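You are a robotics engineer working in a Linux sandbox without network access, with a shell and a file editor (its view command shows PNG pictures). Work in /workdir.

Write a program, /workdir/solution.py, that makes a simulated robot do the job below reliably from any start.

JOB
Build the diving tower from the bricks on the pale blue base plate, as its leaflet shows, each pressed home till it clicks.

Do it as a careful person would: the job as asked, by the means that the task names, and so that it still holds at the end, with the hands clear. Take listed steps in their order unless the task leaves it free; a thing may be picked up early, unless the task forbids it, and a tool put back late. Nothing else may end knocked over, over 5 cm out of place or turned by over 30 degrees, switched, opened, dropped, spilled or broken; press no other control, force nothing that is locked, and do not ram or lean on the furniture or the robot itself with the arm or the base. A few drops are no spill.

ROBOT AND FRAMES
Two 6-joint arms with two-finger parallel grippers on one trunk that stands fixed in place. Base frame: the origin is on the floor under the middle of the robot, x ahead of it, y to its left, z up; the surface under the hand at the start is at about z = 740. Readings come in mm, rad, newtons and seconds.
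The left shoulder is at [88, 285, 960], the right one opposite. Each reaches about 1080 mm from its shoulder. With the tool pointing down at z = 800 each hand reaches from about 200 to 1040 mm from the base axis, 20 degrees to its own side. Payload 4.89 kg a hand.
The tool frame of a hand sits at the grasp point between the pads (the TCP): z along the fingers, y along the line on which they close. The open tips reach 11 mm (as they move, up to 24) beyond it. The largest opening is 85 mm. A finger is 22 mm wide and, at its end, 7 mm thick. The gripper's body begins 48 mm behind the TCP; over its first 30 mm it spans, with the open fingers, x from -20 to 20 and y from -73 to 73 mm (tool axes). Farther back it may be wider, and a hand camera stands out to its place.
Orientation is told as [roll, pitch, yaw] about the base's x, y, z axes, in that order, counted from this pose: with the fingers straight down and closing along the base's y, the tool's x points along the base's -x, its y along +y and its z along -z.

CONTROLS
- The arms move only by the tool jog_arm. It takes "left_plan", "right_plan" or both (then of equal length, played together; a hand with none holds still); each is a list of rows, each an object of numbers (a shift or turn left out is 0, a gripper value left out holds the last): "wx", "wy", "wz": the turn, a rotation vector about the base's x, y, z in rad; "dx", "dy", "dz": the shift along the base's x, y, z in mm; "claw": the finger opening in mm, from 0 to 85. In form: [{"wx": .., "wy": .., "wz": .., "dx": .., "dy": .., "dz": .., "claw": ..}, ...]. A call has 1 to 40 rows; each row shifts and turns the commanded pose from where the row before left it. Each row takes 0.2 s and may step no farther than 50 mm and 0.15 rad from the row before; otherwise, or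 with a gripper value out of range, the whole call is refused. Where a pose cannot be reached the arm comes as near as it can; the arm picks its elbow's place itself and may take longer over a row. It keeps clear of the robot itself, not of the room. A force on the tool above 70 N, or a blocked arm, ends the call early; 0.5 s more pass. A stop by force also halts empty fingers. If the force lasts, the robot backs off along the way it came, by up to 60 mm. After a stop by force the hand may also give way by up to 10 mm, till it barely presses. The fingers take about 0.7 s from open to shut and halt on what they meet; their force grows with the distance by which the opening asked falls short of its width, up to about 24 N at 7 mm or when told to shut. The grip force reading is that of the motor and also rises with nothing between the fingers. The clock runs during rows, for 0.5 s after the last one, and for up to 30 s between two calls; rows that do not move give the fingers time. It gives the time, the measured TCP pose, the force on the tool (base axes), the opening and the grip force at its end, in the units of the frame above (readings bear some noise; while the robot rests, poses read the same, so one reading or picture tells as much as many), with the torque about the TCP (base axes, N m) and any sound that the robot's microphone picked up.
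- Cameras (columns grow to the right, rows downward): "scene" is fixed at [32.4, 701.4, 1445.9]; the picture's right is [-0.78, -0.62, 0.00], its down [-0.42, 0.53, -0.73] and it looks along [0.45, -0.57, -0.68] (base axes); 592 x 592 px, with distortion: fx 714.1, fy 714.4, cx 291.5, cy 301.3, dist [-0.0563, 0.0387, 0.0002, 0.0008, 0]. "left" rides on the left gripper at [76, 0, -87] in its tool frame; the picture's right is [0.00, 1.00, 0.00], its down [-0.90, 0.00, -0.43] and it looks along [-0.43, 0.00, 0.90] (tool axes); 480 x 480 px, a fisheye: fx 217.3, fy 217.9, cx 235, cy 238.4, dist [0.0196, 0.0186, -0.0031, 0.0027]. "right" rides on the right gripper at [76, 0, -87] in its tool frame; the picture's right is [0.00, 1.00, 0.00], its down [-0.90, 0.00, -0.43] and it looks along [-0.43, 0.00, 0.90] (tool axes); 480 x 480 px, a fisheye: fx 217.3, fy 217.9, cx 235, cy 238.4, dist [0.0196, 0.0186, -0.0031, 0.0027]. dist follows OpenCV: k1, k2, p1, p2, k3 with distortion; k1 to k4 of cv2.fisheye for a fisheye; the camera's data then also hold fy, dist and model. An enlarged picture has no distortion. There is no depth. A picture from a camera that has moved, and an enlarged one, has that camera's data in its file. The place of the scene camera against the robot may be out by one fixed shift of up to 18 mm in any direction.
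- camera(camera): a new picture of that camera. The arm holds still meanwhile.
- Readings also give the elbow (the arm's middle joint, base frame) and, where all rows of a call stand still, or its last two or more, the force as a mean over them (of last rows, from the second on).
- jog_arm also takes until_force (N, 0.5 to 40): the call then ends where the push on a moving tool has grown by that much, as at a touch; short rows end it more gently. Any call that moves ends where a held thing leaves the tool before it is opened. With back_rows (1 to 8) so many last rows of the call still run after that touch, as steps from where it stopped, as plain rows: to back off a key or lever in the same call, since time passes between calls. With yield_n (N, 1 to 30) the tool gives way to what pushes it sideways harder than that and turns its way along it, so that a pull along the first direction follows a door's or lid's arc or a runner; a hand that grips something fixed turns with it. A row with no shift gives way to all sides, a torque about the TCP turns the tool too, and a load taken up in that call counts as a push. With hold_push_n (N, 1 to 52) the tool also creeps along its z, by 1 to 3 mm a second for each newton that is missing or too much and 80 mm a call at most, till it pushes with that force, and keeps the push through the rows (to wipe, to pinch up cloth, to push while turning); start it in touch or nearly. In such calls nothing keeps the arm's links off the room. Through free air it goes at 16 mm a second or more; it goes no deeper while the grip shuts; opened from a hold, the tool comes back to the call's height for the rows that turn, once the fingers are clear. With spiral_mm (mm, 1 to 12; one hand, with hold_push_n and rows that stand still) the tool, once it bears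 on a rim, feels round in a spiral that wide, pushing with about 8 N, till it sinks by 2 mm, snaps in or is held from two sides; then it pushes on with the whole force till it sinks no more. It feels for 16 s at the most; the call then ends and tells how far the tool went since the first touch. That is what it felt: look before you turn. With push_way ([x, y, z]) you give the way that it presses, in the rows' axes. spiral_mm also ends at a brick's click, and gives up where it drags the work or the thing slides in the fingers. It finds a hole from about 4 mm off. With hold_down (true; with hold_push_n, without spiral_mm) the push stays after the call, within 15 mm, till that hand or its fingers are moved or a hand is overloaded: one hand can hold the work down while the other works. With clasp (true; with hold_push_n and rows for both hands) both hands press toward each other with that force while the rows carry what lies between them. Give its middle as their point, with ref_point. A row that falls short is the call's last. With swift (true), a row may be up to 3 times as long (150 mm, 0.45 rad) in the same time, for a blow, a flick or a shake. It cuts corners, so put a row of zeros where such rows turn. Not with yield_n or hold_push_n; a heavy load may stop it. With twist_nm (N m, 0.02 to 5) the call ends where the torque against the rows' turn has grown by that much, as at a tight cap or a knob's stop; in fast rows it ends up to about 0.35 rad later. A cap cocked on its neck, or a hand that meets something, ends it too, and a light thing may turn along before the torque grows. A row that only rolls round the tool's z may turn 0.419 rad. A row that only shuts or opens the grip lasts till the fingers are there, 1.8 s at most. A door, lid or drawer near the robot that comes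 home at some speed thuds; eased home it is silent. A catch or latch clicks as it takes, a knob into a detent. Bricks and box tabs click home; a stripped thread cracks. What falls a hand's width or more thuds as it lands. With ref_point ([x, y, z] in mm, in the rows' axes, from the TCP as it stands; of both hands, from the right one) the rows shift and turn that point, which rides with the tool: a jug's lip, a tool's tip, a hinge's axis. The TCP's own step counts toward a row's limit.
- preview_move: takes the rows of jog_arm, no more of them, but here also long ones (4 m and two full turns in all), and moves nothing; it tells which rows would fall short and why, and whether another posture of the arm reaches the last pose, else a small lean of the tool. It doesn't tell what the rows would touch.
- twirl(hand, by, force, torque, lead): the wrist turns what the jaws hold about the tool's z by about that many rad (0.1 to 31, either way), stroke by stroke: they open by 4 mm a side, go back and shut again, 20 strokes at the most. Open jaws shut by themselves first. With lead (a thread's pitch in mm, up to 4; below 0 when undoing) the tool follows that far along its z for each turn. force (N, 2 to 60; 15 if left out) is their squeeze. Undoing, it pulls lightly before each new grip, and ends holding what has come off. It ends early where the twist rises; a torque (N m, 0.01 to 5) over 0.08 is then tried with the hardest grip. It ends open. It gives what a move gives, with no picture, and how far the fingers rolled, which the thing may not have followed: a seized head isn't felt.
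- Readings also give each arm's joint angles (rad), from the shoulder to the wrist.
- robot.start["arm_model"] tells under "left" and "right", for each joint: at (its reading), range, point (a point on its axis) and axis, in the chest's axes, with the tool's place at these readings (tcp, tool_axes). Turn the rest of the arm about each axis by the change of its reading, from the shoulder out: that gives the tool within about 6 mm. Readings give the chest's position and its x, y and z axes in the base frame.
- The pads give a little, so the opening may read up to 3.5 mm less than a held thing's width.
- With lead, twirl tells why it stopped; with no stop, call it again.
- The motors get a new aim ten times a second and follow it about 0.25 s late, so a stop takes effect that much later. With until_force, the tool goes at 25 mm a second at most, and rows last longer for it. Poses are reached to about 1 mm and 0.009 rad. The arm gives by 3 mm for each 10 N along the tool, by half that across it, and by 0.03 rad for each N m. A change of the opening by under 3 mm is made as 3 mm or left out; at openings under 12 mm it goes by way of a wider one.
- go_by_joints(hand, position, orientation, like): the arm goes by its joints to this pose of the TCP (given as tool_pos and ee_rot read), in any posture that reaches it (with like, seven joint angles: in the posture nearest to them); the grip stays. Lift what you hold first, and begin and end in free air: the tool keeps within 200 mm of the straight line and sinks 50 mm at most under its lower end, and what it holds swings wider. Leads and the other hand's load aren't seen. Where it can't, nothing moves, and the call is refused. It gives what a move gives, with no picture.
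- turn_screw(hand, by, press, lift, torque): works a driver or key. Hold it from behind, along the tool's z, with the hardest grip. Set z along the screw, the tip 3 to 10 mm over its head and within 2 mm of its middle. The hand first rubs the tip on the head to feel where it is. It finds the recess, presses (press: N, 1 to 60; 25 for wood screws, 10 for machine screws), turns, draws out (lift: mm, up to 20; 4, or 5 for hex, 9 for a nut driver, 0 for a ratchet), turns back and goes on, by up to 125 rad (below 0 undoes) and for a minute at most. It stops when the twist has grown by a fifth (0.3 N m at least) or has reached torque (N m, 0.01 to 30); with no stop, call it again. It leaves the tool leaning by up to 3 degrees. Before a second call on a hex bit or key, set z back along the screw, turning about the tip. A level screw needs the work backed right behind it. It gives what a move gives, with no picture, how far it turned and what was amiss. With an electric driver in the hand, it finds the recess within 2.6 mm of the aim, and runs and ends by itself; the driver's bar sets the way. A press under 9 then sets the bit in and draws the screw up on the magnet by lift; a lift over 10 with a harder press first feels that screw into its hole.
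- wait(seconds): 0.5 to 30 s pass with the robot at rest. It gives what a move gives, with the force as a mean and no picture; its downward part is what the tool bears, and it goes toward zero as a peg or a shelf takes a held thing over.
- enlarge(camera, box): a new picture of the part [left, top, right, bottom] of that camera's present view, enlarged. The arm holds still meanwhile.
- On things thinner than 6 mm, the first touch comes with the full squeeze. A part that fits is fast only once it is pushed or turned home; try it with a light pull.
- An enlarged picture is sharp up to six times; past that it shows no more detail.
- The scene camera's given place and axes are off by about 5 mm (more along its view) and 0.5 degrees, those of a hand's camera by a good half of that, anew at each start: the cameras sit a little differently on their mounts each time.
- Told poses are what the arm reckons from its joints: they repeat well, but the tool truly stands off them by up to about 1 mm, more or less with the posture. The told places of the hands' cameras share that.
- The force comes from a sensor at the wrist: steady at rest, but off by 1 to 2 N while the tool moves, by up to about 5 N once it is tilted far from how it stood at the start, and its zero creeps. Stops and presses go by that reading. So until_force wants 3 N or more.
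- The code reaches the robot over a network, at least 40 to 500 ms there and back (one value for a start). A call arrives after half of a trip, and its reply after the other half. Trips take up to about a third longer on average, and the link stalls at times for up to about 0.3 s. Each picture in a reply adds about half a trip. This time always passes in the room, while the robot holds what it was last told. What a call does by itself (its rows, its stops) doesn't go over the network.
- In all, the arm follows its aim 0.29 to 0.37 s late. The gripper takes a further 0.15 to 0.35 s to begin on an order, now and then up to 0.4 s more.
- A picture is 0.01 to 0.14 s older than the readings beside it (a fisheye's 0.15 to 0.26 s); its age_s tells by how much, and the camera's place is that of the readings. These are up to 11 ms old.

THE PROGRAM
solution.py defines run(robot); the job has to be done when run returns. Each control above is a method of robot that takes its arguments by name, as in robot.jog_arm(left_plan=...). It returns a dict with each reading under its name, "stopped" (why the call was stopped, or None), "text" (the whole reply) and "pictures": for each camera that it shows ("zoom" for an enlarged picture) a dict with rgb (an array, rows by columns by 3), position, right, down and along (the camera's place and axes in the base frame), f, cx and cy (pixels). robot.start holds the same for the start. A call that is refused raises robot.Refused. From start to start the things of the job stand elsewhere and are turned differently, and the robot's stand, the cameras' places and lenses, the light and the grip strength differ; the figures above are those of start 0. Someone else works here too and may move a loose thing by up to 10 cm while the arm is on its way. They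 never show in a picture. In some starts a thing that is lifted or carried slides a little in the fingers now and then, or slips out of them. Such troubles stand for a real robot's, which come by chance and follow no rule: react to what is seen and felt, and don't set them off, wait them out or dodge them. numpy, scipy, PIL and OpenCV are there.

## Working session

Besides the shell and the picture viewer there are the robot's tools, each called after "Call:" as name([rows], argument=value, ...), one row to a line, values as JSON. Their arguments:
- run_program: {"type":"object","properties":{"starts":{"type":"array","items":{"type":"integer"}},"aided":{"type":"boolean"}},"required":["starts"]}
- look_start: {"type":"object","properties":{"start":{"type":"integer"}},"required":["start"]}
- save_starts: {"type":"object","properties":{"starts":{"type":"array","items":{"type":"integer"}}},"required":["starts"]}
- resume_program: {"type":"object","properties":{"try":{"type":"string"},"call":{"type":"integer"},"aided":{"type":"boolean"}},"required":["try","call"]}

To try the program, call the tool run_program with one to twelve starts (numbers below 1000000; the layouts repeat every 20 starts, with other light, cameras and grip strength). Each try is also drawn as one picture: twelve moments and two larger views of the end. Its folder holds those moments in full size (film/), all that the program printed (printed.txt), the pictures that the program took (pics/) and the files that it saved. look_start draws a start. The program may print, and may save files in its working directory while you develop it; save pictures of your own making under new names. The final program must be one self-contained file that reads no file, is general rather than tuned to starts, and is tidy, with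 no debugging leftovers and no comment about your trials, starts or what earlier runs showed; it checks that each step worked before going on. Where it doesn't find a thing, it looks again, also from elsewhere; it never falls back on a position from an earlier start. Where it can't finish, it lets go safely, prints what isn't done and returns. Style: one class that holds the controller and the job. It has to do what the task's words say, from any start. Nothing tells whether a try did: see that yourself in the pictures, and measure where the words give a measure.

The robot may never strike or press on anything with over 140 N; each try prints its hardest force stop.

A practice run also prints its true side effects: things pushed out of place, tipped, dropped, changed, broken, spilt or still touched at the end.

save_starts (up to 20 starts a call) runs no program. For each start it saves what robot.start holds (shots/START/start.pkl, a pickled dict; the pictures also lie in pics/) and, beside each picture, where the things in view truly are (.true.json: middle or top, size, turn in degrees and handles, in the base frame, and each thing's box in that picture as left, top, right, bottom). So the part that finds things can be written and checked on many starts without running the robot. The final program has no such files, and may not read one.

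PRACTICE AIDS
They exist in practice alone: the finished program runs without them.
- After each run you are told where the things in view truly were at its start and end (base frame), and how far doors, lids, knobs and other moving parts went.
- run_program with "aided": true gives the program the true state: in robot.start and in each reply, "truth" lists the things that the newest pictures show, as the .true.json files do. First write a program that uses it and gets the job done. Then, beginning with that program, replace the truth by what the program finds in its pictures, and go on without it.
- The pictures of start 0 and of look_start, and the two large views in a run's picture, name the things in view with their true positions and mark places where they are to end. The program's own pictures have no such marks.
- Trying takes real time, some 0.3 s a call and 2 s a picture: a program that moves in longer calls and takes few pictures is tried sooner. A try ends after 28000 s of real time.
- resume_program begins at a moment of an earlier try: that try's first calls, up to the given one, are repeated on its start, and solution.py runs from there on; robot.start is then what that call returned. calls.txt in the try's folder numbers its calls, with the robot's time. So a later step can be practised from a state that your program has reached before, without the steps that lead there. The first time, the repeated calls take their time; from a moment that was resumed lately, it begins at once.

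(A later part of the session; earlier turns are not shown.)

Call:
run_program(starts=[22,23,24,25], aided=true)

```text
start 22: the program ran to its end; ended at 155 s after 140 calls; force stops 0; side effects: none; picture: runs/010_start22/film.png
truly, at the start (base frame, mm): light blue base plate middle [488.0, 156.0, 751.0], turned 177.0 degrees; white two-by-four brick middle [334.0, 124.0, 756.0], turned -42.0 degrees; red two-by-four brick middle [550.0, 380.0, 758.0], turned -106.0 degrees; white two-by-four brick middle [652.0, 128.0, 758.0], turned -49.0 degrees; yellow two-by-six building plate middle [555.0, 272.0, 751.0], turned 28.0 degrees; red two-by-two sloped brick middle [606.0, 364.0, 758.0], turned 17.0 degrees; red two-by-four brick middle [572.0, -237.0, 752.0], turned 7.0 degrees; yellow two-by-six building plate middle [394.0, -66.0, 751.0], turned -92.0 degrees; orange two-by-three building plate middle [598.0, -78.0, 751.0], turned 24.0 degrees; green two-by-two brick middle [431.0, 328.0, 758.0], turned -82.0 degrees; green two-by-two sloped brick middle [334.0, -103.0, 758.0], turned 31.0 degrees; tower staircase middle [625.0, -400.0, 775.0], turned -90.0 degrees; brick work board middle [503.0, 133.0, 743.0], turned -94.0 degrees; diving tower leaflet middle [828.0, 60.0, 873.0], turned -82.0 degrees; slide tower middle [625.0, -480.0, 781.0], turned -90.0 degrees; beaded lane line middle [725.0, -475.0, 763.0], turned -90.0 degrees
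truly, at the end (base frame, mm): light blue base plate middle [488.0, 156.0, 751.0], turned 177.0 degrees; white two-by-four brick middle [524.0, 120.0, 768.0], turned -5.0 degrees; red two-by-four brick middle [551.0, 380.0, 758.0], turned -106.0 degrees; white two-by-four brick middle [535.0, 149.0, 772.0], turned -3.0 degrees; yellow two-by-six building plate middle [555.0, 272.0, 751.0], turned 28.0 degrees; red two-by-two sloped brick middle [607.0, 364.0, 758.0], turned 17.0 degrees; red two-by-four brick middle [572.0, -237.0, 752.0], turned 7.0 degrees; yellow two-by-six building plate middle [394.0, -66.0, 751.0], turned -92.0 degrees; orange two-by-three building plate middle [598.0, -78.0, 751.0], turned 24.0 degrees; green two-by-two brick middle [431.0, 327.0, 758.0], turned -82.0 degrees; green two-by-two sloped brick middle [334.0, -103.0, 758.0], turned 31.0 degrees
.2 F[ 0.2  0.1 -0.8] w31.7  
 measure #67 (0.9s): white 2x4 brick 0.27 NONE [533.5 121.6 780.4] h176.9 t0.6
Trying anew: the white 2x4 brick isn't seen in the hand.
   jog 129 l n2  [534.6 120.6 815. ] h-2.6 t0.3 F[ 0.5  0.2 -0.2] w31.7  
 measure #68 (0.8s): white 2x4 brick 0.33 NONE [534.  120.4 780.5] h177.4 t0.6
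Trying anew: the white 2x4 brick isn't seen in the hand.
   jog 131 l n2  [534.2 121.7 814.6] h-3.1 t0.7 F[ 0.5 -0.2 -0.3] w31.7  
 measure #69 (0.7s): white 2x4 brick 0.33 NONE [533.5 121.8 780.1] h176.9 t0.3
Trying anew: the white 2x4 brick isn't seen in the hand.
   jog 134 l n2  [533.3 121.2 815.8] h-2.6 t0.3 F[ 0.9  0.7 -0.6] w31.7  
   jog 135 l n2  [534.4 121.  811.8] h-3.1 t0.7 F[0.2 0.4 0.1] w31.7  
 measure #70 (0.9s): white 2x4 brick 0.33 NONE [533.6 121.1 777.3] h176.9 t0.4
Trying anew: the white 2x4 brick isn't seen in the hand.
   jog 137 l n2  [534.2 120.9 815.2] h-3.1 t0.7 F[0.1 0.8 0. ] w31.7  
   jog 138 l n2  [534.1 120.9 815.1] h-2.6 t0.3 F[ 0.1  0.  -0.5] w31.7  
 measure #71 (0.9s): white 2x4 brick 0.40 NONE [533.5 120.7 780.6] h177.3 t0.6
Trying anew: the white 2x4 brick isn't seen in the hand.
   jog 140 l n2  [534.1 121.  815.1] h-2.6 t0.3 F[ 0.4  0.3 -0.9] w31.7  
 measure #72 (0.8s): white 2x4 brick 0.27 NONE [533.5 120.8 780.6] h177.3 t0.6
Trying anew: the white 2x4 brick isn't seen in the hand.
   jog 143 l n2  [535.  121.6 814.9] h-3.1 t0.7 F[-0.4  0.4 -0.4] w31.7  
 measure #73 (0.8s): white 2x4 brick 0.24 NONE [534.3 121.7 780.4] h176.9 t0.3
Trying anew: the white 2x4 brick isn't seen in the hand.
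   jog 145 l n2  [534. 121. 815.] h-3.1 t0.2 F[-0.6  0.1  0.2] w31.7  
 measure #74 (0.9s): white 2x4 brick 0.36 NONE [533.4 120.7 780.5] h176.9 t0.7
Trying anew: the white 2x4 brick isn't seen in the hand.
   jog 147 l n2  [534.1 120.9 814.9] h-2.6 t0.7 F[ 0.6 -0.1  0. ] w31.7  
 measure #75 (0.8s): white 2x4 brick 0.23 NONE [533.3 120.9 780.4] h177.4 t0.4
Trying anew: the white 2x4 brick isn't seen in the hand.
   jog 149 l n2  [533.6 121.7 814.8] h-2.6 t0.3 F[-0.1  0.  -0.8] w31.7  
 measure #76 (1.0s): white 2x4 brick 0.31 NONE [533.  121.5 780.3] h177.3 t0.6
Trying anew: the white 2x4 brick isn't seen in the hand.
   jog 154 l n16  [ 480.1  420.3 1299.6] h-0.1 t0.2 F[-0.1  0.2 -0.5] w84.8  
Not done; still to be set on: white 2x4 brick, red 2x4 brick, white 2x4 brick, yellow 2x6 plate, red slope, red 2x4 brick, yellow 2x6 plate, orange 2x3 plate, green 2x2 brick, green slope.
 build #76 (38.5s): real 222 sim 154.5

start 23: the program ran to its end; ended at 409 s after 239 calls; force stops 0; side effects: none; picture: runs/010_start23/film.png
truly, at the start (base frame, mm): light blue base plate middle [489.0, 123.0, 751.0], turned -91.0 degrees; white two-by-four brick middle [369.0, -33.0, 758.0], turned 159.0 degrees; red two-by-four brick middle [426.0, 416.0, 758.0], turned 143.0 degrees; white two-by-four brick middle [641.0, 378.0, 757.0], turned 84.0 degrees; yellow two-by-six building plate middle [550.0, 394.0, 751.0], turned 15.0 degrees; red two-by-two sloped brick middle [619.0, 69.0, 758.0], turned 100.0 degrees; red two-by-four brick middle [576.0, -197.0, 756.0], turned -135.0 degrees; yellow two-by-six building plate middle [341.0, 208.0, 751.0], turned 107.0 degrees; orange two-by-three building plate middle [664.0, 248.0, 745.0], turned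 -161.0 degrees; green two-by-two brick middle [318.0, 354.0, 755.0], turned -109.0 degrees; green two-by-two sloped brick middle [357.0, -133.0, 758.0], turned 162.0 degrees; diving tower leaflet middle [828.0, 35.0, 873.0], turned -91.0 degrees; brick work board middle [478.0, 123.0, 743.0], turned -92.0 degrees; tower staircase middle [625.0, -400.0, 775.0], turned -90.0 degrees; slide tower middle [625.0, -480.0, 781.0], turned -90.0 degrees
truly, at the end (base frame, mm): light blue base plate middle [479.0, 122.0, 751.0], turned -88.0 degrees; white two-by-four brick middle [449.0, 73.0, 764.0], turned -88.0 degrees; red two-by-four brick middle [426.0, 416.0, 758.0], turned 143.0 degrees; white two-by-four brick middle [450.0, 73.0, 804.0], turned 92.0 degrees; yellow two-by-six building plate middle [550.0, 394.0, 751.0], turned 15.0 degrees; red two-by-two sloped brick middle [619.0, 69.0, 758.0], turned 100.0 degrees; red two-by-four brick middle [450.0, 73.0, 783.0], turned -88.0 degrees; yellow two-by-six building plate middle [341.0, 208.0, 751.0], turned 107.0 degrees; orange two-by-three building plate middle [664.0, 248.0, 745.0], turned -161.0 degrees; green two-by-two brick middle [318.0, 354.0, 755.0], turned -109.0 degrees; green two-by-two sloped brick middle [357.0, -133.0, 758.0], turned 162.0 degrees
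s): white 2x4 brick 0.23 NONE [449.4  71.3 815.2] h92.3 t1.6
Trying anew: the white 2x4 brick isn't seen in the hand.
   jog 382 l n2  [449.2  71.5 847.3] h-87.2 t0.7 F[-0.4  0.  -0.1] w84.7  
 measure #106 (0.7s): white 2x4 brick 0.27 NONE [449.5  72.2 815.4] h92.8 t1.0
Trying anew: the white 2x4 brick isn't seen in the hand.
   jog 385 l n2  [448.9  70.5 848.2] h-87.2 t1.1 F[ 0.   0.2 -0.2] w84.7  
 measure #107 (0.8s): white 2x4 brick 0.23 NONE [449.3  71.5 816.3] h92.8 t1.2
Trying anew: the white 2x4 brick isn't seen in the hand.
   jog 387 l n2  [449.1  70.3 847.1] h-87.7 t1.1 F[-0.4 -0.3 -0.3] w84.7  
 measure #108 (0.7s): white 2x4 brick 0.26 NONE [449.5  71.3 815.2] h92.3 t1.2
Trying anew: the white 2x4 brick isn't seen in the hand.
   jog 390 l n2  [449.2  71.5 848.1] h-87.2 t1.1 F[-0.1  0.1 -0.4] w84.7  
 measure #109 (0.7s): white 2x4 brick 0.23 NONE [449.6  72.5 816.2] h92.8 t1.2
Trying anew: the white 2x4 brick isn't seen in the hand.
   jog 392 l n2  [448.8  70.4 847.4] h-87.2 t1.1 F[-0.2  0.3 -0.1] w84.7  
 measure #110 (0.7s): white 2x4 brick 0.26 NONE [449.2  71.4 815.5] h92.8 t1.2
Trying anew: the white 2x4 brick isn't seen in the hand.
   jog 394 l n2  [448.9  70.5 847.4] h-87.7 t0.7 F[-0.4  0.   0.2] w84.7  
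 measure #111 (0.7s): white 2x4 brick 0.24 NONE [449.2  71.2 815.5] h92.3 t1.0
Trying anew: the white 2x4 brick isn't seen in the hand.
   jog 396 l n2  [448.9  70.5 847.4] h-87.2 t1.1 F[-0.1  0.2 -0.1] w84.7  
 measure #112 (0.7s): white 2x4 brick 0.24 NONE [449.3  71.5 815.5] h92.8 t1.2
Trying anew: the white 2x4 brick isn't seen in the hand.
   jog 399 l n2  [449.1  71.2 848.5] h-87.2 t1.1 F[-0.1  0.1 -0.3] w84.7  
 measure #113 (0.7s): white 2x4 brick 0.23 NONE [449.5  72.2 816.6] h92.8 t1.2
Trying anew: the white 2x4 brick isn't seen in the hand.
   jog 401 l n2  [449.   70.2 847.3] h-87.7 t1.1 F[-0.3  0.1 -0.2] w84.7  
 measure #114 (0.7s): white 2x4 brick 0.25 NONE [449.4  71.2 815.4] h92.3 t1.2
Trying anew: the white 2x4 brick isn't seen in the hand.
   jog 403 l n2  [448.9  70.3 847.3] h-87.2 t1.2 F[-0.2 -0.2 -0.4] w84.7  
 measure #115 (0.7s): white 2x4 brick 0.28 NONE [449.5  70.9 815.4] h92.8 t1.5
Trying anew: the white 2x4 brick isn't seen in the hand.
   jog 408 l n16  [ 480.5  420.5 1300.1] h-0.1 t0.5 F[0.  0.1 0.1] w84.7  
Not done; still to be set on: white 2x4 brick, yellow 2x6 plate, red slope, red 2x4 brick, yellow 2x6 plate, orange 2x3 plate, green 2x2 brick, green slope.
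 build #115 (49.9s): real 731 sim 408.4

start 24: the program ran to its end; ended at 1949 s after 1440 calls; force stops 0; side effects: none; picture: runs/010_start24/film.png
truly, at the start (base frame, mm): light blue base plate middle [500.0, 23.0, 751.0], turned -89.0 degrees; white two-by-four brick middle [506.0, -129.0, 758.0], turned -27.0 degrees; red two-by-four brick middle [378.0, 322.0, 758.0], turned 96.0 degrees; white two-by-four brick middle [636.0, 246.0, 758.0], turned 80.0 degrees; yellow two-by-six building plate middle [430.0, 353.0, 749.0], turned -92.0 degrees; red two-by-two sloped brick middle [598.0, 49.0, 758.0], turned 124.0 degrees; red two-by-four brick middle [478.0, -216.0, 758.0], turned -4.0 degrees; yellow two-by-six building plate middle [337.0, 86.0, 751.0], turned -23.0 degrees; orange two-by-three building plate middle [640.0, -158.0, 751.0], turned 151.0 degrees; green two-by-two brick middle [387.0, 200.0, 758.0], turned 101.0 degrees; green two-by-two sloped brick middle [480.0, -318.0, 752.0], turned -4.0 degrees; diving tower leaflet middle [830.0, 106.0, 873.0], turned -78.0 degrees; brick work board middle [489.0, 23.0, 743.0], turned -90.0 degrees; tower staircase middle [625.0, -500.0, 775.0], turned -90.0 degrees
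truly, at the end (base frame, mm): light blue base plate middle [448.0, 73.0, 751.0], turned 95.0 degrees; white two-by-four brick middle [420.0, 22.0, 765.0], turned -85.0 degrees; red two-by-four brick middle [484.0, 28.0, 764.0], turned -85.0 degrees; white two-by-four brick middle [419.0, 22.0, 803.0], turned 95.0 degrees; yellow two-by-six building plate middle [482.0, 44.0, 778.0], turned -85.0 degrees; red two-by-two sloped brick middle [420.0, 7.0, 829.0], turned -85.0 degrees; red two-by-four brick middle [419.0, 22.0, 784.0], turned -85.0 degrees; yellow two-by-six building plate middle [417.0, 38.0, 816.0], turned 95.0 degrees; orange two-by-three building plate middle [641.0, -158.0, 751.0], turned 151.0 degrees; green two-by-two brick middle [388.0, 200.0, 758.0], turned 101.0 degrees; green two-by-two sloped brick middle [480.0, -318.0, 752.0], turned -4.0 degrees
.2] w85.3  
 calibrate #873 (0.0s): left [-78.2   0.5  85.9] 0.88
   jog 1848 l n11  [ 479.6  419.4 1301.3] h0.1 t0.3 F[-0.7 -1.6 -0.9] w85.3  
   jog 1851 r n15  [458.4 -93.7 999.3] h-22.9 t0.1 F[0.9 0.  0.3] w85.3  
 calibrate #879 (0.0s): right [-76.6  -0.5  89.5] 0.90
   jog 1859 r n10  [ 458.2 -364.  1000.4] h-23.1 t0.4 F[0.6 0.5 0.2] w85.3  
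 calibrate #884 (0.0s): right [-76.6  -0.5  89.5] 0.90
 survey #887 (25.6s): missing {('yellow', '2x6 plate'): 1} loose 3
Trying anew: no yellow 2x6 plate is to be seen.
   jog 1863 r n9  [ 480.  -420.  1300.7] h0.2 t0.2 F[1.1 0.3 0.1] w85.3  
   jog 1866 l n11  [517.9 166.9 999.8] h-0.1 t0.0 F[-1.2 -0.8 -0.5] w85.3  
 calibrate #887 (0.0s): left [-78.2   0.5  85.9] 0.88
   jog 1880 l n10  [518.1 436.6 999.1] h-0.2 t0.2 F[-0.9 -1.6 -0.4] w85.3  
 calibrate #901 (0.0s): left [-78.2   0.5  85.9] 0.88
   jog 1885 l n9  [ 479.3  419.7 1301. ] h0.3 t0.1 F[-0.9 -1.4 -1.1] w85.3  
   jog 1888 r n13  [ 518.3  -93.5 1000.1] h-0.1 t0.3 F[ 0.6 -0.3 -0.2] w85.3  
 calibrate #905 (0.0s): right [-76.6  -0.5  89.5] 0.90
 note #908 (0.0s): green 2x2 brick [384.2 204.4 742.6] h100.8 t0.9 0.70
   jog 1896 r n10  [ 519.  -364.2 1000.4] h0.0 t0.1 F[0.9 1.  0.2] w85.3  
 calibrate #912 (0.0s): right [-76.6  -0.5  89.5] 0.90
   jog 1904 r n8  [ 567.9 -482.5  999.4] h23.1 t0.2 F[ 0.9  0.2 -0.7] w85.3  
 calibrate #920 (0.0s): right [-76.6  -0.5  89.5] 0.90
   jog 1910 r n9  [ 567.9 -223.2 1000.7] h22.6 t0.1 F[ 1.2  0.  -0.1] w85.3  
 calibrate #925 (0.0s): right [-76.6  -0.5  89.5] 0.90
 note #931 (0.0s): green slope [ 478.5 -320.   738.3] h-3.5 t0.3 0.79
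   jog 1916 r n11  [ 479.6 -420.4 1299.8] h0.4 t0.2 F[ 0.8  0.4 -1. ] w85.3  
   jog 1920 l n16  [567.4  37.6 998.6] h23.0 t0.3 F[-1.  -1.  -0.7] w85.3  
 calibrate #932 (0.0s): left [-78.2   0.5  85.9] 0.88
 note #936 (0.0s): yellow 2x6 plate [411.9 101.8 746.9] h94.8 t0.5 0.51
 survey #939 (21.5s): missing {} loose 4
 plan #939 (6.4s): yellow 2x6 plate left grip [ 0.   0.  25.1] h180.0 t0.0 open 36.5 cost 32.1
   jog 1935 l n19  [412.7 102.3 836.9] h-85.4 t0.2 F[-0.8 -0.9 -0.3] w36.7  
 measure #940 (0.0s): yellow 2x6 plate 0.78 NONE [411.9 101.8 746.9] h94.8 t0.5
   jog 1938 l n13  [412.2 102.2 979.6] h-0.1 t0.1 F[-1.1 -1.1 -0.6] w85.3  
 search_near #953 (3.5s): done
   jog 1949 l n13  [ 479.6  419.9 1300.1] h0.3 t0.2 F[-1.3 -1.6 -0.9] w85.3  
Not done; still to be set on: yellow 2x6 plate, orange 2x3 plate, green 2x2 brick, green slope.
 build #953 (456.6s): real 2810 sim 1948.6

start 25: the program ran to its end; ended at 288 s after 139 calls; force stops 0; side effects: none; picture: runs/010_start25/film.png
truly, at the start (base frame, mm): light blue base plate middle [376.0, 171.0, 751.0], turned -176.0 degrees; white two-by-four brick middle [362.0, -134.0, 758.0], turned 139.0 degrees; red two-by-four brick middle [279.0, 307.0, 758.0], turned -121.0 degrees; white two-by-four brick middle [551.0, 197.0, 756.0], turned 11.0 degrees; yellow two-by-six building plate middle [248.0, 175.0, 751.0], turned 90.0 degrees; red two-by-two sloped brick middle [499.0, 127.0, 758.0], turned 54.0 degrees; red two-by-four brick middle [218.0, 9.0, 755.0], turned -105.0 degrees; yellow two-by-six building plate middle [338.0, -264.0, 748.0], turned 148.0 degrees; orange two-by-three building plate middle [503.0, -166.0, 751.0], turned 94.0 degrees; green two-by-two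 brick middle [357.0, 427.0, 752.0], turned -106.0 degrees; green two-by-two sloped brick middle [222.0, -108.0, 755.0], turned 61.0 degrees; diving tower leaflet middle [724.0, 60.0, 873.0], turned -83.0 degrees; brick work board middle [390.0, 70.0, 743.0], turned -90.0 degrees; tower staircase middle [525.0, -450.0, 775.0], turned -90.0 degrees
truly, at the end (base frame, mm): light blue base plate middle [392.0, 143.0, 751.0], turned -178.0 degrees; white two-by-four brick middle [441.0, 113.0, 764.0], turned -178.0 degrees; red two-by-four brick middle [441.0, 113.0, 784.0], turned -178.0 degrees; white two-by-four brick middle [551.0, 197.0, 756.0], turned 11.0 degrees; yellow two-by-six building plate middle [249.0, 175.0, 751.0], turned 90.0 degrees; red two-by-two sloped brick middle [500.0, 127.0, 758.0], turned 54.0 degrees; red two-by-four brick middle [219.0, 9.0, 755.0], turned -105.0 degrees; yellow two-by-six building plate middle [338.0, -264.0, 748.0], turned 147.0 degrees; orange two-by-three building plate middle [504.0, -166.0, 751.0], turned 94.0 degrees; green two-by-two brick middle [357.0, 427.0, 752.0], turned -106.0 degrees; green two-by-two sloped brick middle [223.0, -108.0, 755.0], turned 61.0 degrees
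7] h0.6 t0.1
   jog 266 r n2  [433.1 148.1 826. ] h1.6 t0.3 F[-0.3 -0.3 -0.6] w31.7  
 measure #55 (0.0s): red 2x4 brick 0.74 [432.6 150.1 795.3] h2.2 t0.4 moved 0.14
 track_held #55 (0.0s): [ -0.5   2.2 -30.7] h0.6 t0.1
   jog 272 r n20  [ 480.3 -420.2 1299.1] h0.2 t0.1 F[ 0.  -0.2 -0.7] w85.1  
   jog 276 l n11  [ 402.7  179.3 1029.7] h0.0 t0.3 F[ 0.5  0.6 -0.7] w84.8  
 calibrate #56 (0.0s): left [-76.1  -1.3  85.6] 0.80
 search_plate #58 (0.7s): [390.7 142.2 746.7] h-178.1 t0.3 0.69
Trying anew: the base plate wasn't where it was last seen.
   jog 279 l n7  [440.3 109.8 827.3] h1.4 t0.3 F[ 0.   0.2 -0.4] w84.8  
 measure #59 (1.1s): red 2x4 brick 0.46 [461.8 110.6 757.1] h-143.5 t147.4 moved 105.97
 track_held #59 (1.1s): [ 21.4  -0.1 -70.2] h-145.7 t147.6
 track_tower #60 (0.6s): 0.60 [390.5 142.6 746.5] h-178.1 t0.3 OFF 22.11 -2.40 -14.71 rot [-163.8   -8.3  -46.1] apart 49.84
Trying anew: there is no free spot to lay a piece on.
Trying anew: there is no free spot to lay a piece on.
Trying anew: there is no free spot to lay a piece on.
Trying anew: there is no free spot to lay a piece on.
Trying anew: there is no free spot to lay a piece on.
Trying anew: there is no free spot to lay a piece on.
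Trying anew: there is no free spot to lay a piece on.
Trying anew: there is no free spot to lay a piece on.
Trying anew: there is no free spot to lay a piece on.
Trying anew: there is no free spot to lay a piece on.
Trying anew: there is no free spot to lay a piece on.
Trying anew: there is no free spot to lay a piece on.
Trying anew: there is no free spot to lay a piece on.
Trying anew: there is no free spot to lay a piece on.
Trying anew: there is no free spot to lay a piece on.
Trying anew: there is no free spot to lay a piece on.
Trying anew: there is no free spot to lay a piece on.
Trying anew: there is no free spot to lay a piece on.
Trying anew: there is no free spot to lay a piece on.
Trying anew: there is no free spot to lay a piece on.
Trying anew: there is no free spot to lay a piece on.
Trying anew: there is no free spot to lay a piece on.
Trying anew: there is no free spot to lay a piece on.
   jog 284 l n4  [440.3 109.9 905.6] h1.4 t0.3 F[ 0.3 -0.5 -0.7] w84.8  
   jog 288 l n14  [ 479.5  420.5 1299.9] h-0.0 t0.3 F[ 0.1 -0.4 -0.8] w84.8  
Not done; still to be set on: red 2x4 brick, white 2x4 brick, yellow 2x6 plate, red slope, red 2x4 brick, yellow 2x6 plate, orange 2x3 plate, green 2x2 brick, green slope.
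 build #60 (23.4s): real 500 sim 288.2
```

```bash
cd /workdir/runs; grep -hE "XOFF|XRES|hold_push|Step" 010_start2[345]/printed.txt | sed "s/{'hold_push_n': \([0-9]*\).*\]}/hp\1/" | cut -c1-110 | grep -v XRES | head -70; grep -h XRES 010_start2[345]/printed.txt | cut -c1-22 | tr '\n' ';'; grep -h XRES 010_start25/printed.txt | head -4
```

```text
  XOFF step 2 [-0.33, -0.18, 4.13] 0.44
   jog 110 r n1 hp40 [454.3  74.1 786.3] h89.1 t0.3 F[ 1.4 -5.4  9.2] w31.7  
   jog 138 r n1 hp50 [454.3  78.6 800.5] h88.5 t0.5 F[ 1.9 -1.   9.6] w0.0  
   jog 167 r n1 hp50 [453.8  78.5 799.8] h88.6 t0.5 F[-1.6  3.7 14.6] w0.0  HEARD click, pop
Step 2: the white 2x4 brick is home.
  XOFF step 3 [-0.99, -0.11, 3.48] 1.06
   jog 204 r n1 hp40 [450.9  74.8 802.8] h88.6 t0.5 F[-0.2  0.4  2.2] w31.7 STOP stopped in row 1 (right hand)
Step 3: the red 2x4 brick is home.
  XOFF step 4 [0.09, -0.15, 3.05] 0.38
   jog 259 l n1 hp40 [447.3  72.8 822.2] h-0.6 t12.8 F[4.5 3.3 6.7] w63.6  
   jog 287 l n1 hp50 [449.   72.  839.9] h-1.2 t0.4 F[ 1.7 -2.9  6.9] w0.0  
   jog 316 l n1 hp50 [455.6  73.5 839.7] h-1.3 t0.6 F[-3.3  1.3  8.2] w0.0  
  XOFF step 2 [1.97, 0.46, 3.67] 2.19
   jog 98 r n1 hp40 [528.3  71.9 785.9] h90.5 t1.0 F[ 4.7 -3.6  8.3] w31.6  
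   jog 126 r n1 hp50 [524.   72.6 800.5] h90.3 t0.7 F[-0.1  0.4  8.8] w0.0  
   jog 154 r n1 hp50 [527.9  69.9 799.9] h90.8 t0.3 F[1.9 2.1 8.2] w0.0  
Step 2: the white 2x4 brick is home.
  XOFF step 3 [1.52, 1.74, 3.06] 2.41
   jog 200 r n1 hp40 [530.4  77.9 802. ] h90.1 t0.4 F[ 0.1 -1.1  3.1] w31.6 STOP stopped in row 1 (right hand)
Step 3: the red 2x4 brick is home.
  XOFF step 4 [0.63, -0.69, 3.56] 1.03
   jog 256 l n1 hp40 [528.4  80.6 824.2] h-92.2 t0.5 F[-3.5 -5.4  8.4] w31.6  
   jog 284 l n1 hp50 [526.8  80.  838.7] h-90.9 t0.2 F[ 0.9 -1.9  7.1] w0.0  
   jog 312 l n1 hp50 [526.9  79.9 838.6] h-90.9 t0.2 F[-0.2 -1.8  6.4] w0.0  
Step 4: the white 2x4 brick is home.
  XOFF step 5 [-0.98, 1.36, 3.88] 1.77
   jog 357 l n1 hp40 [527.8  81.9 833.2] h-90.4 t1.3 F[-0.4 -0.2 -1. ] w31.6 STOP stopped in row 1 (left hand)
Step 5: the yellow 2x6 plate is home.
  XOFF step 6 [0.06, -2.35, 2.89] 2.44
   jog 392 l n1 hp40 [531.3  88.9 846.8] h-90.0 t11.8 F[-0.8 -0.2  1.6] w31.6 STOP stopped in row 1 (left hand
Step 6: the red slope is home.
  XOFF step 7 [0.21, 1.32, 3.88] 1.46
   jog 429 l n1 hp40 [464.5  81.5 781.6] h0.0 t1.4 F[-0.7 -0.1  1.5] w63.6 STOP stopped in row 1 (left hand): 
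Step 7: the red 2x4 brick is home.
  XOFF step 8 [-2.6, 0.21, 2.98] 2.61
   jog 490 l n1 hp40 [464.6  67.  797.7] h-90.6 t0.3 F[-0.9 -5.3  5.9] w31.6  
   jog 520 l n1 hp50 [463.7  87.1 807.8] h-89.8 t0.4 F[-2.  -3.1  7.6] w0.0  
   jog 553 l n1 hp50 [464.3  87.5 807.3] h-90.2 t0.7 F[-4.1 -2.1  7.2] w0.0  
  XOFF step 2 [1.04, 0.74, 3.97] 1.48
   jog 86 l n1 hp40 [428.5 146.6 785. ] h2.3 t1.0 F[-5.6  3.2 10.1] w31.7  
   jog 115 l n1 hp50 [431.5 144.4 799.3] h2.3 t0.4 F[-2.   1.2  7.7] w0.0  HEARD click
Step 2: the white 2x4 brick is home.
  XOFF step 3 [-0.11, -0.21, 3.03] 0.29
   jog 186 r n1 hp40 [431.2 145.8 802.9] h1.7 t1.0 F[4.5 1.3 6.9] w31.7  
   jog 217 r n1 hp50 [431.  151.6 819.5] h1.7 t0.1 F[-1.4 -3.1  6.4] w0.0  
   jog 246 r n1 hp50 [433.5 151.  819.6] h2.2 t0.3 F[-2.9 -1.8  7.8] w0.0  
  XRES False 17.4 55 t;  XRES False 17.4 55 6;  XRES True 17.4 55 rq;  XRES True 5.6 17 .85;  XRES False 17.5 57 6;  XRES False 17.5 58 7;  XRES False 17.4 57 0;  XRES False 17.4 53 h;  XRES False 17.4 51 8;  XRES False 17.4 52 .;  XRES True 6.5 20 0.9;  XRES False 17.4 55  ;  XRES False 17.4 50  ;  XRES False 17.4 51  ;  XRES True 9.7 37 26];  XRES True 4.1 11 571;  XRES True 4.5 10 326;  XRES False 17.4 40  ;  XRES False 17.3 37 ];  XRES False 17.4 37 .;  XRES False 17.5 51 ,;  XRES True 17.5 54 t_;  XRES False 17.6 49  ;  XRES False 17.5 46 6;  XRES False 17.5 58 9;  XRES False 17.5 51 , -0.61] | right_torque: [0.03, -0.05, 0.01] | right_width: 85.1 | right_finger_force: 0.1 | right_joint angles: [-0.326, -0.141, 0.0, 1.288, 1.147, 1.571, -0.326] | right_elbow: [6.0, -393.9, 1381.3] | left joints allow a turn about the tool's z of: [3.316, -2.618] | the left tool went since the first touch: [1.9, 3.2, -2.7] | chest position: [-0.3, -0.1, 960.0] | chest axes: [[1.0, 0.0, 0.0003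], [0.0, 1.0, 0.0], [-0.0003, 0.0, 1.0]]
  XRES True 17.5 54 t_torque: [0.01, -0.06, 0.0] | right_width: 85.1 | right_finger_force: 0.1 | right_joint angles: [-0.326, -0.141, 0.0, 1.288, 1.147, 1.571, -0.326] | right_elbow: [6.0, -393.9, 1381.3] | left joints allow a turn about the tool's z of: [3.316, -2.618] | the left tool went since the first touch: [1.4, -1.6, -0.4] | chest position: [-0.2, -0.1, 960.0] | chest axes: [[1.0, 0.0, 0.0002], [0.0, 1.0, 0.0], [-0.0002, 0.0, 1.0]] | heard: click
  XRES False 17.6 49  -1.22, 7.15] | right_torque: [0.1, 0.04, -0.09] | right_width: 31.7 | right_finger_force: 45.0 | right_joint angles: [0.785, 0.658, 0.0, 1.613, 2.281, 1.557, 0.756] | right_elbow: [238.9, -231.0, 1295.9] | right joints allow a turn about the tool's z of: [2.269, -3.665] | the right tool went since the first touch: [0.5, -1.7, -1.4] | chest position: [-0.1, -0.1, 960.0] | chest axes: [[1.0, 0.0, 0.0], [0.0, 1.0, 0.0], [0.0, 0.0, 1.0]]
  XRES False 17.5 46 68] | right_torque: [0.14, 0.1, 0.03] | right_width: 0.0 | right_finger_force: 32.4 | right_joint angles: [0.796, 0.648, 0.0, 1.576, 2.225, 1.569, 0.768] | right_elbow: [234.2, -232.2, 1299.1] | right joints allow a turn about the tool's z of: [2.269, -3.84] | the right tool went since the first touch: [1.1, 3.4, -1.3] | chest position: [-0.2, -0.2, 960.0] | chest axes: [[1.0, 0.0, 0.0001], [0.0, 1.0, 0.0001], [-0.0001, -0.0001, 1.0]]
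```

```bash
cd /workdir/runs; sed -n '/choose_end/,$p' 010_start22/printed.txt | cut -c1-150 | head -70 | grep -v "jog"; ls 010_start22/pics | head -12; head -20 010_start22/calls.txt | cut -c1-150
```

```text
 choose_end #35 (3.8s): [486.9 153.6 746.2] h177.2 t0.6
 plan #35 (0.1s): white 2x4 brick left grip [ 0.   0.  31.3] h180.0 t0.0 open 45.5 cost 0.5
 measure #36 (0.7s): white 2x4 brick 0.90 [333.8 123.7 744.6] h138.5 t6.3 moved 6.71
 plan #36 (0.1s): white 2x4 brick left grip [ 0.   0.  31.3] h180.0 t0.0 open 45.5 cost 0.0
 measure #37 (0.0s): white 2x4 brick 0.90 [334.  124.2 744.7] h138.6 t6.4 moved 0.54
 measure #38 (0.0s): white 2x4 brick 0.73 [333.6 124.  780. ] h138.5 t6.3 moved 0.45
 track_held #38 (0.0s): [  0.2  -0.3 -31.4] h180.0 t0.5
Trying anew: the left arm was stopped: stopped in row 8 (left hand): the held thing left the tool; the commanded pose is now the measured one.
 search_near #44 (1.5s): done
 plan #44 (0.0s): white 2x4 brick left grip [ 0.   0.  31.3] h180.0 t0.0 open 45.5 cost 1.7
 measure #45 (0.0s): white 2x4 brick 0.92 [650.9 128.  746.8] h130.6 t0.6 moved 4.66
 plan #45 (0.0s): white 2x4 brick left grip [ 0.   0.  31.3] h180.0 t0.0 open 45.5 cost 1.7
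 measure #46 (0.0s): white 2x4 brick 0.89 [651.2 128.3 746.6] h130.6 t0.5 moved 0.40
 measure #47 (0.0s): white 2x4 brick 0.79 [651.  127.7 781.5] h130.1 t0.6 moved 0.90
 track_held #47 (0.0s): [ -0.4  -0.2 -31.8] h179.6 t0.2
 measure #48 (0.0s): white 2x4 brick 0.76 [532.9 119.2 780.9] h177.3 t0.8 moved 0.41
 track_held #48 (0.0s): [ -0.6  -0.2 -31.7] h179.7 t0.3
 track_tower #49 (0.1s): 0.76 [486.9 155.5 746.4] h177.1 t0.5 OFF 0.42 2.30 27.87 rot [ 0.3 -0.1  0.2] apart 2.18
Trying anew: the hand met something on its way to the seat.
 measure #50 (0.0s): white 2x4 brick 0.75 [533.  121.  780.5] h176.8 t0.5 moved 0.11
 track_held #50 (0.0s): [ -0.6  -0.2 -31.6] h179.8 t0.3
 track_tower #51 (0.1s): 0.76 [486.7 155.4 746.2] h177.2 t0.5 OFF 0.17 0.41 27.78 rot [-0.   0.1 -0.4] apart 0.46
Trying anew: the hand met something on its way to the seat.
 measure #52 (0.0s): white 2x4 brick 0.75 [533.  120.7 780.7] h177.3 t0.7 moved 0.33
 track_held #52 (0.0s): [ -0.6  -0.3 -31.5] h179.8 t0.5
 track_tower #53 (0.1s): 0.77 [486.8 155.5 746.4] h177.1 t0.5 OFF 0.21 0.77 27.87 rot [0.2 0.  0.1] apart 0.64
Trying anew: the hand met something on its way to the seat.
Trying anew: the left arm fell short of a pose.
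 measure #54 (0.0s): white 2x4 brick 0.74 [533.7 121.  780.7] h177.3 t0.8 moved 3.14
 track_held #54 (0.0s): [ -0.6  -0.4 -34.5] h180.0 t0.9
 track_tower #55 (0.1s): 0.77 [487.2 155.4 746.3] h177.1 t0.5 OFF -0.03 0.28 27.90 rot [0.3 0.  0.2] apart 0.23
Trying anew: the hand met something on its way to the seat.
 measure #56 (0.7s): white 2x4 brick 0.25 NONE [533.9 121.2 780.6] h177.4 t0.7
Trying anew: the white 2x4 brick isn't seen in the hand.
000_left.json
000_left.png
000_right.json
000_right.png
000_scene.json
000_scene.png
004_zoom.json
004_zoom.png
005_zoom.json
005_zoom.png
006_zoom.json
006_zoom.png
1 3.2 s jog_arm
2 6.0 s jog_arm
3 6.1 s enlarge
4 6.5 s enlarge
5 7.0 s enlarge
6 9.8 s jog_arm
7 9.9 s enlarge
8 10.3 s enlarge
9 10.8 s enlarge
10 11.6 s enlarge
11 12.4 s enlarge
12 13.5 s enlarge
13 14.7 s enlarge
14 15.8 s enlarge
15 16.4 s enlarge
16 16.9 s enlarge
17 17.5 s enlarge
18 18.0 s enlarge
19 18.6 s enlarge
20 18.9 s enlarge
```

```bash
cd /workdir; rm -rf runs/010_start24/pics; cat > solution.py <<'E'
import numpy as np
def run(robot):
    def j(*rows,**k):
        r=robot.jog_arm(left_plan=list(rows)+[dict(dz=0)],**k); return np.r_[r['left_tool_pos'],np.degrees(r['left_ee_rot'])].round(2)
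    j(*[dict(dy=-40,dz=-20,wz=.1,dx=-10)]*6)
    for key,st,i in(('dx',.25,0),('dy',.25,1),('dz',.25,2),('wz',.002,5),('wx',.002,3)):
        a=[j({key:s*st}) for s in [1]*10+[-1]*10]
        print(key,[float(v[i]) for v in a],'others',np.ptp(a,axis=0).round(2).tolist())
    a=[j(dict(dx=.2,dy=.1)) for k in range(14)]; print('xy',[v[:2].tolist() for v in a])
    a=[j(dict(dz=-3,dx=.2)) for k in range(14)]; print('xz',[v[:3].tolist() for v in a])
    a=[j(dict(dz=3)) for k in range(10)]; print('z',[v[:3].tolist() for v in a])
    a=[j(dict(dx=s*3.3)) for s in (1,1,1,1,1,-1,-1,-1,-1,-1)]; print('x3.3',[float(v[0]) for v in a])
E
```

```text
(no output)
```

Call:
run_program(starts=[20], aided=true)

```text
start 20: the program ran to its end; ended at 165 s after 149 calls; force stops 0; side effects: none; picture: runs/011_start20/film.png
truly, at the start (base frame, mm): light blue base plate middle [442.0, 85.0, 751.0], turned 151.0 degrees; white two-by-four brick middle [301.0, 21.0, 758.0], turned -121.0 degrees; red two-by-four brick middle [455.0, 437.0, 752.0], turned 73.0 degrees; white two-by-four brick middle [611.0, 375.0, 752.0], turned 82.0 degrees; yellow two-by-six building plate middle [447.0, 311.0, 751.0], turned -90.0 degrees; red two-by-two sloped brick middle [602.0, 119.0, 756.0], turned 145.0 degrees; red two-by-four brick middle [367.0, -221.0, 758.0], turned 147.0 degrees; yellow two-by-six building plate middle [291.0, -110.0, 751.0], turned -102.0 degrees; orange two-by-three building plate middle [517.0, -226.0, 751.0], turned 92.0 degrees; green two-by-two brick middle [368.0, 221.0, 758.0], turned -180.0 degrees; green two-by-two sloped brick middle [405.0, -122.0, 758.0], turned 46.0 degrees; diving tower leaflet middle [783.0, 61.0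, 873.0], turned -90.0 degrees; brick work board middle [440.0, 70.0, 743.0], turned -90.0 degrees; tower staircase middle [575.0, -450.0, 775.0], turned -90.0 degrees
truly, at the end (base frame, mm): light blue base plate middle [442.0, 85.0, 751.0], turned 151.0 degrees; white two-by-four brick middle [301.0, 21.0, 758.0], turned -121.0 degrees; red two-by-four brick middle [455.0, 437.0, 752.0], turned 73.0 degrees; white two-by-four brick middle [611.0, 375.0, 752.0], turned 82.0 degrees; yellow two-by-six building plate middle [447.0, 311.0, 751.0], turned -90.0 degrees; red two-by-two sloped brick middle [602.0, 119.0, 756.0], turned 145.0 degrees; red two-by-four brick middle [367.0, -221.0, 758.0], turned 147.0 degrees; yellow two-by-six building plate middle [291.0, -110.0, 751.0], turned -102.0 degrees; orange two-by-three building plate middle [517.0, -226.0, 751.0], turned 92.0 degrees; green two-by-two brick middle [368.0, 221.0, 758.0], turned -180.0 degrees; green two-by-two sloped brick middle [405.0, -122.0, 758.0], turned 46.0 degrees; diving tower leaflet middle [783.0, 61.0, 873.0], turned -90.0 degrees; brick work board middle [440.0, 70.0, 743.0], turned -90.0 degrees; tower staircase middle [575.0, -450.0, 775.0], turned -90.0 degrees
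dx [612.4, 612.4, 613.2, 613.2, 613.6, 613.6, 613.6, 613.6, 614.6, 614.6, 614.6, 614.6, 614.6, 613.7, 613.7, 613.6, 613.6, 613.7, 612.5, 612.5] others [2.2, 1.1, 0.1, 0.0, 0.0, 0.0]
dy [208.2, 208.2, 208.2, 208.2, 208.2, 208.2, 209.4, 209.4, 209.6, 209.6, 209.6, 209.6, 209.6, 209.6, 209.0, 208.0, 208.0, 208.0, 208.0, 208.0] others [0.8, 1.6, 0.2, 0.0, 0.0, 0.0]
dz [935.2, 935.2, 936.2, 936.1, 936.1, 936.1, 936.1, 937.3, 937.2, 937.2, 937.2, 937.2, 937.2, 936.3, 936.3, 936.3, 936.3, 936.3, 934.9, 934.9] others [0.2, 0.1, 2.4, 0.0, 0.0, 0.0]
wz [34.26, 34.26, 34.78, 34.78, 34.78, 34.78, 34.78, 35.29, 35.29, 35.29, 35.29, 35.29, 35.29, 35.29, 34.78, 34.78, 34.78, 34.78, 34.78, 34.32] others [0.0, 0.1, 0.0, 0.0, 0.05, 1.03]
wx [0.11, 0.29, 0.29, 0.29, 0.29, 0.29, 0.57, 0.57, 0.57, 0.57, 0.57, 0.57, 0.57, 0.57, 0.29, 0.29, 0.29, 0.29, 0.29, 0.29] others [0.1, 0.2, 0.0, 0.46, 0.86, 0.06]
xy [[612.6, 207.9], [612.6, 207.9], [612.6, 207.9], [612.6, 207.9], [613.5, 207.5], [613.8, 208.3], [613.8, 208.3], [613.8, 208.3], [613.8, 208.3], [613.8, 208.3], [614.9, 208.6], [614.9, 208.6], [614.8, 208.6], [614.8, 208.6]]
xz [[615.0, 208.9, 931.9], [615.2, 209.4, 928.8], [615.9, 208.8, 925.9], [616.1, 209.0, 923.0], [615.9, 208.9, 920.1], [616.0, 209.0, 917.0], [616.6, 208.6, 914.3], [616.8, 208.5, 910.8], [616.9, 208.8, 908.0], [616.7, 208.9, 905.2], [617.6, 208.3, 902.0], [617.5, 208.6, 899.2], [618.2, 209.6, 896.2], [618.3, 209.3, 893.0]]
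z [[618.1, 209.5, 896.4], [617.7, 209.5, 899.5], [618.0, 209.6, 902.6], [618.0, 209.4, 905.5], [618.2, 209.3, 908.7], [618.1, 209.5, 911.4], [618.1, 209.5, 914.3], [618.1, 209.5, 917.6], [617.9, 209.4, 920.8], [617.9, 209.5, 923.7]]
x3.3 [621.2, 624.8, 628.2, 631.3, 634.9, 631.6, 627.8, 624.9, 621.3, 618.1]
```

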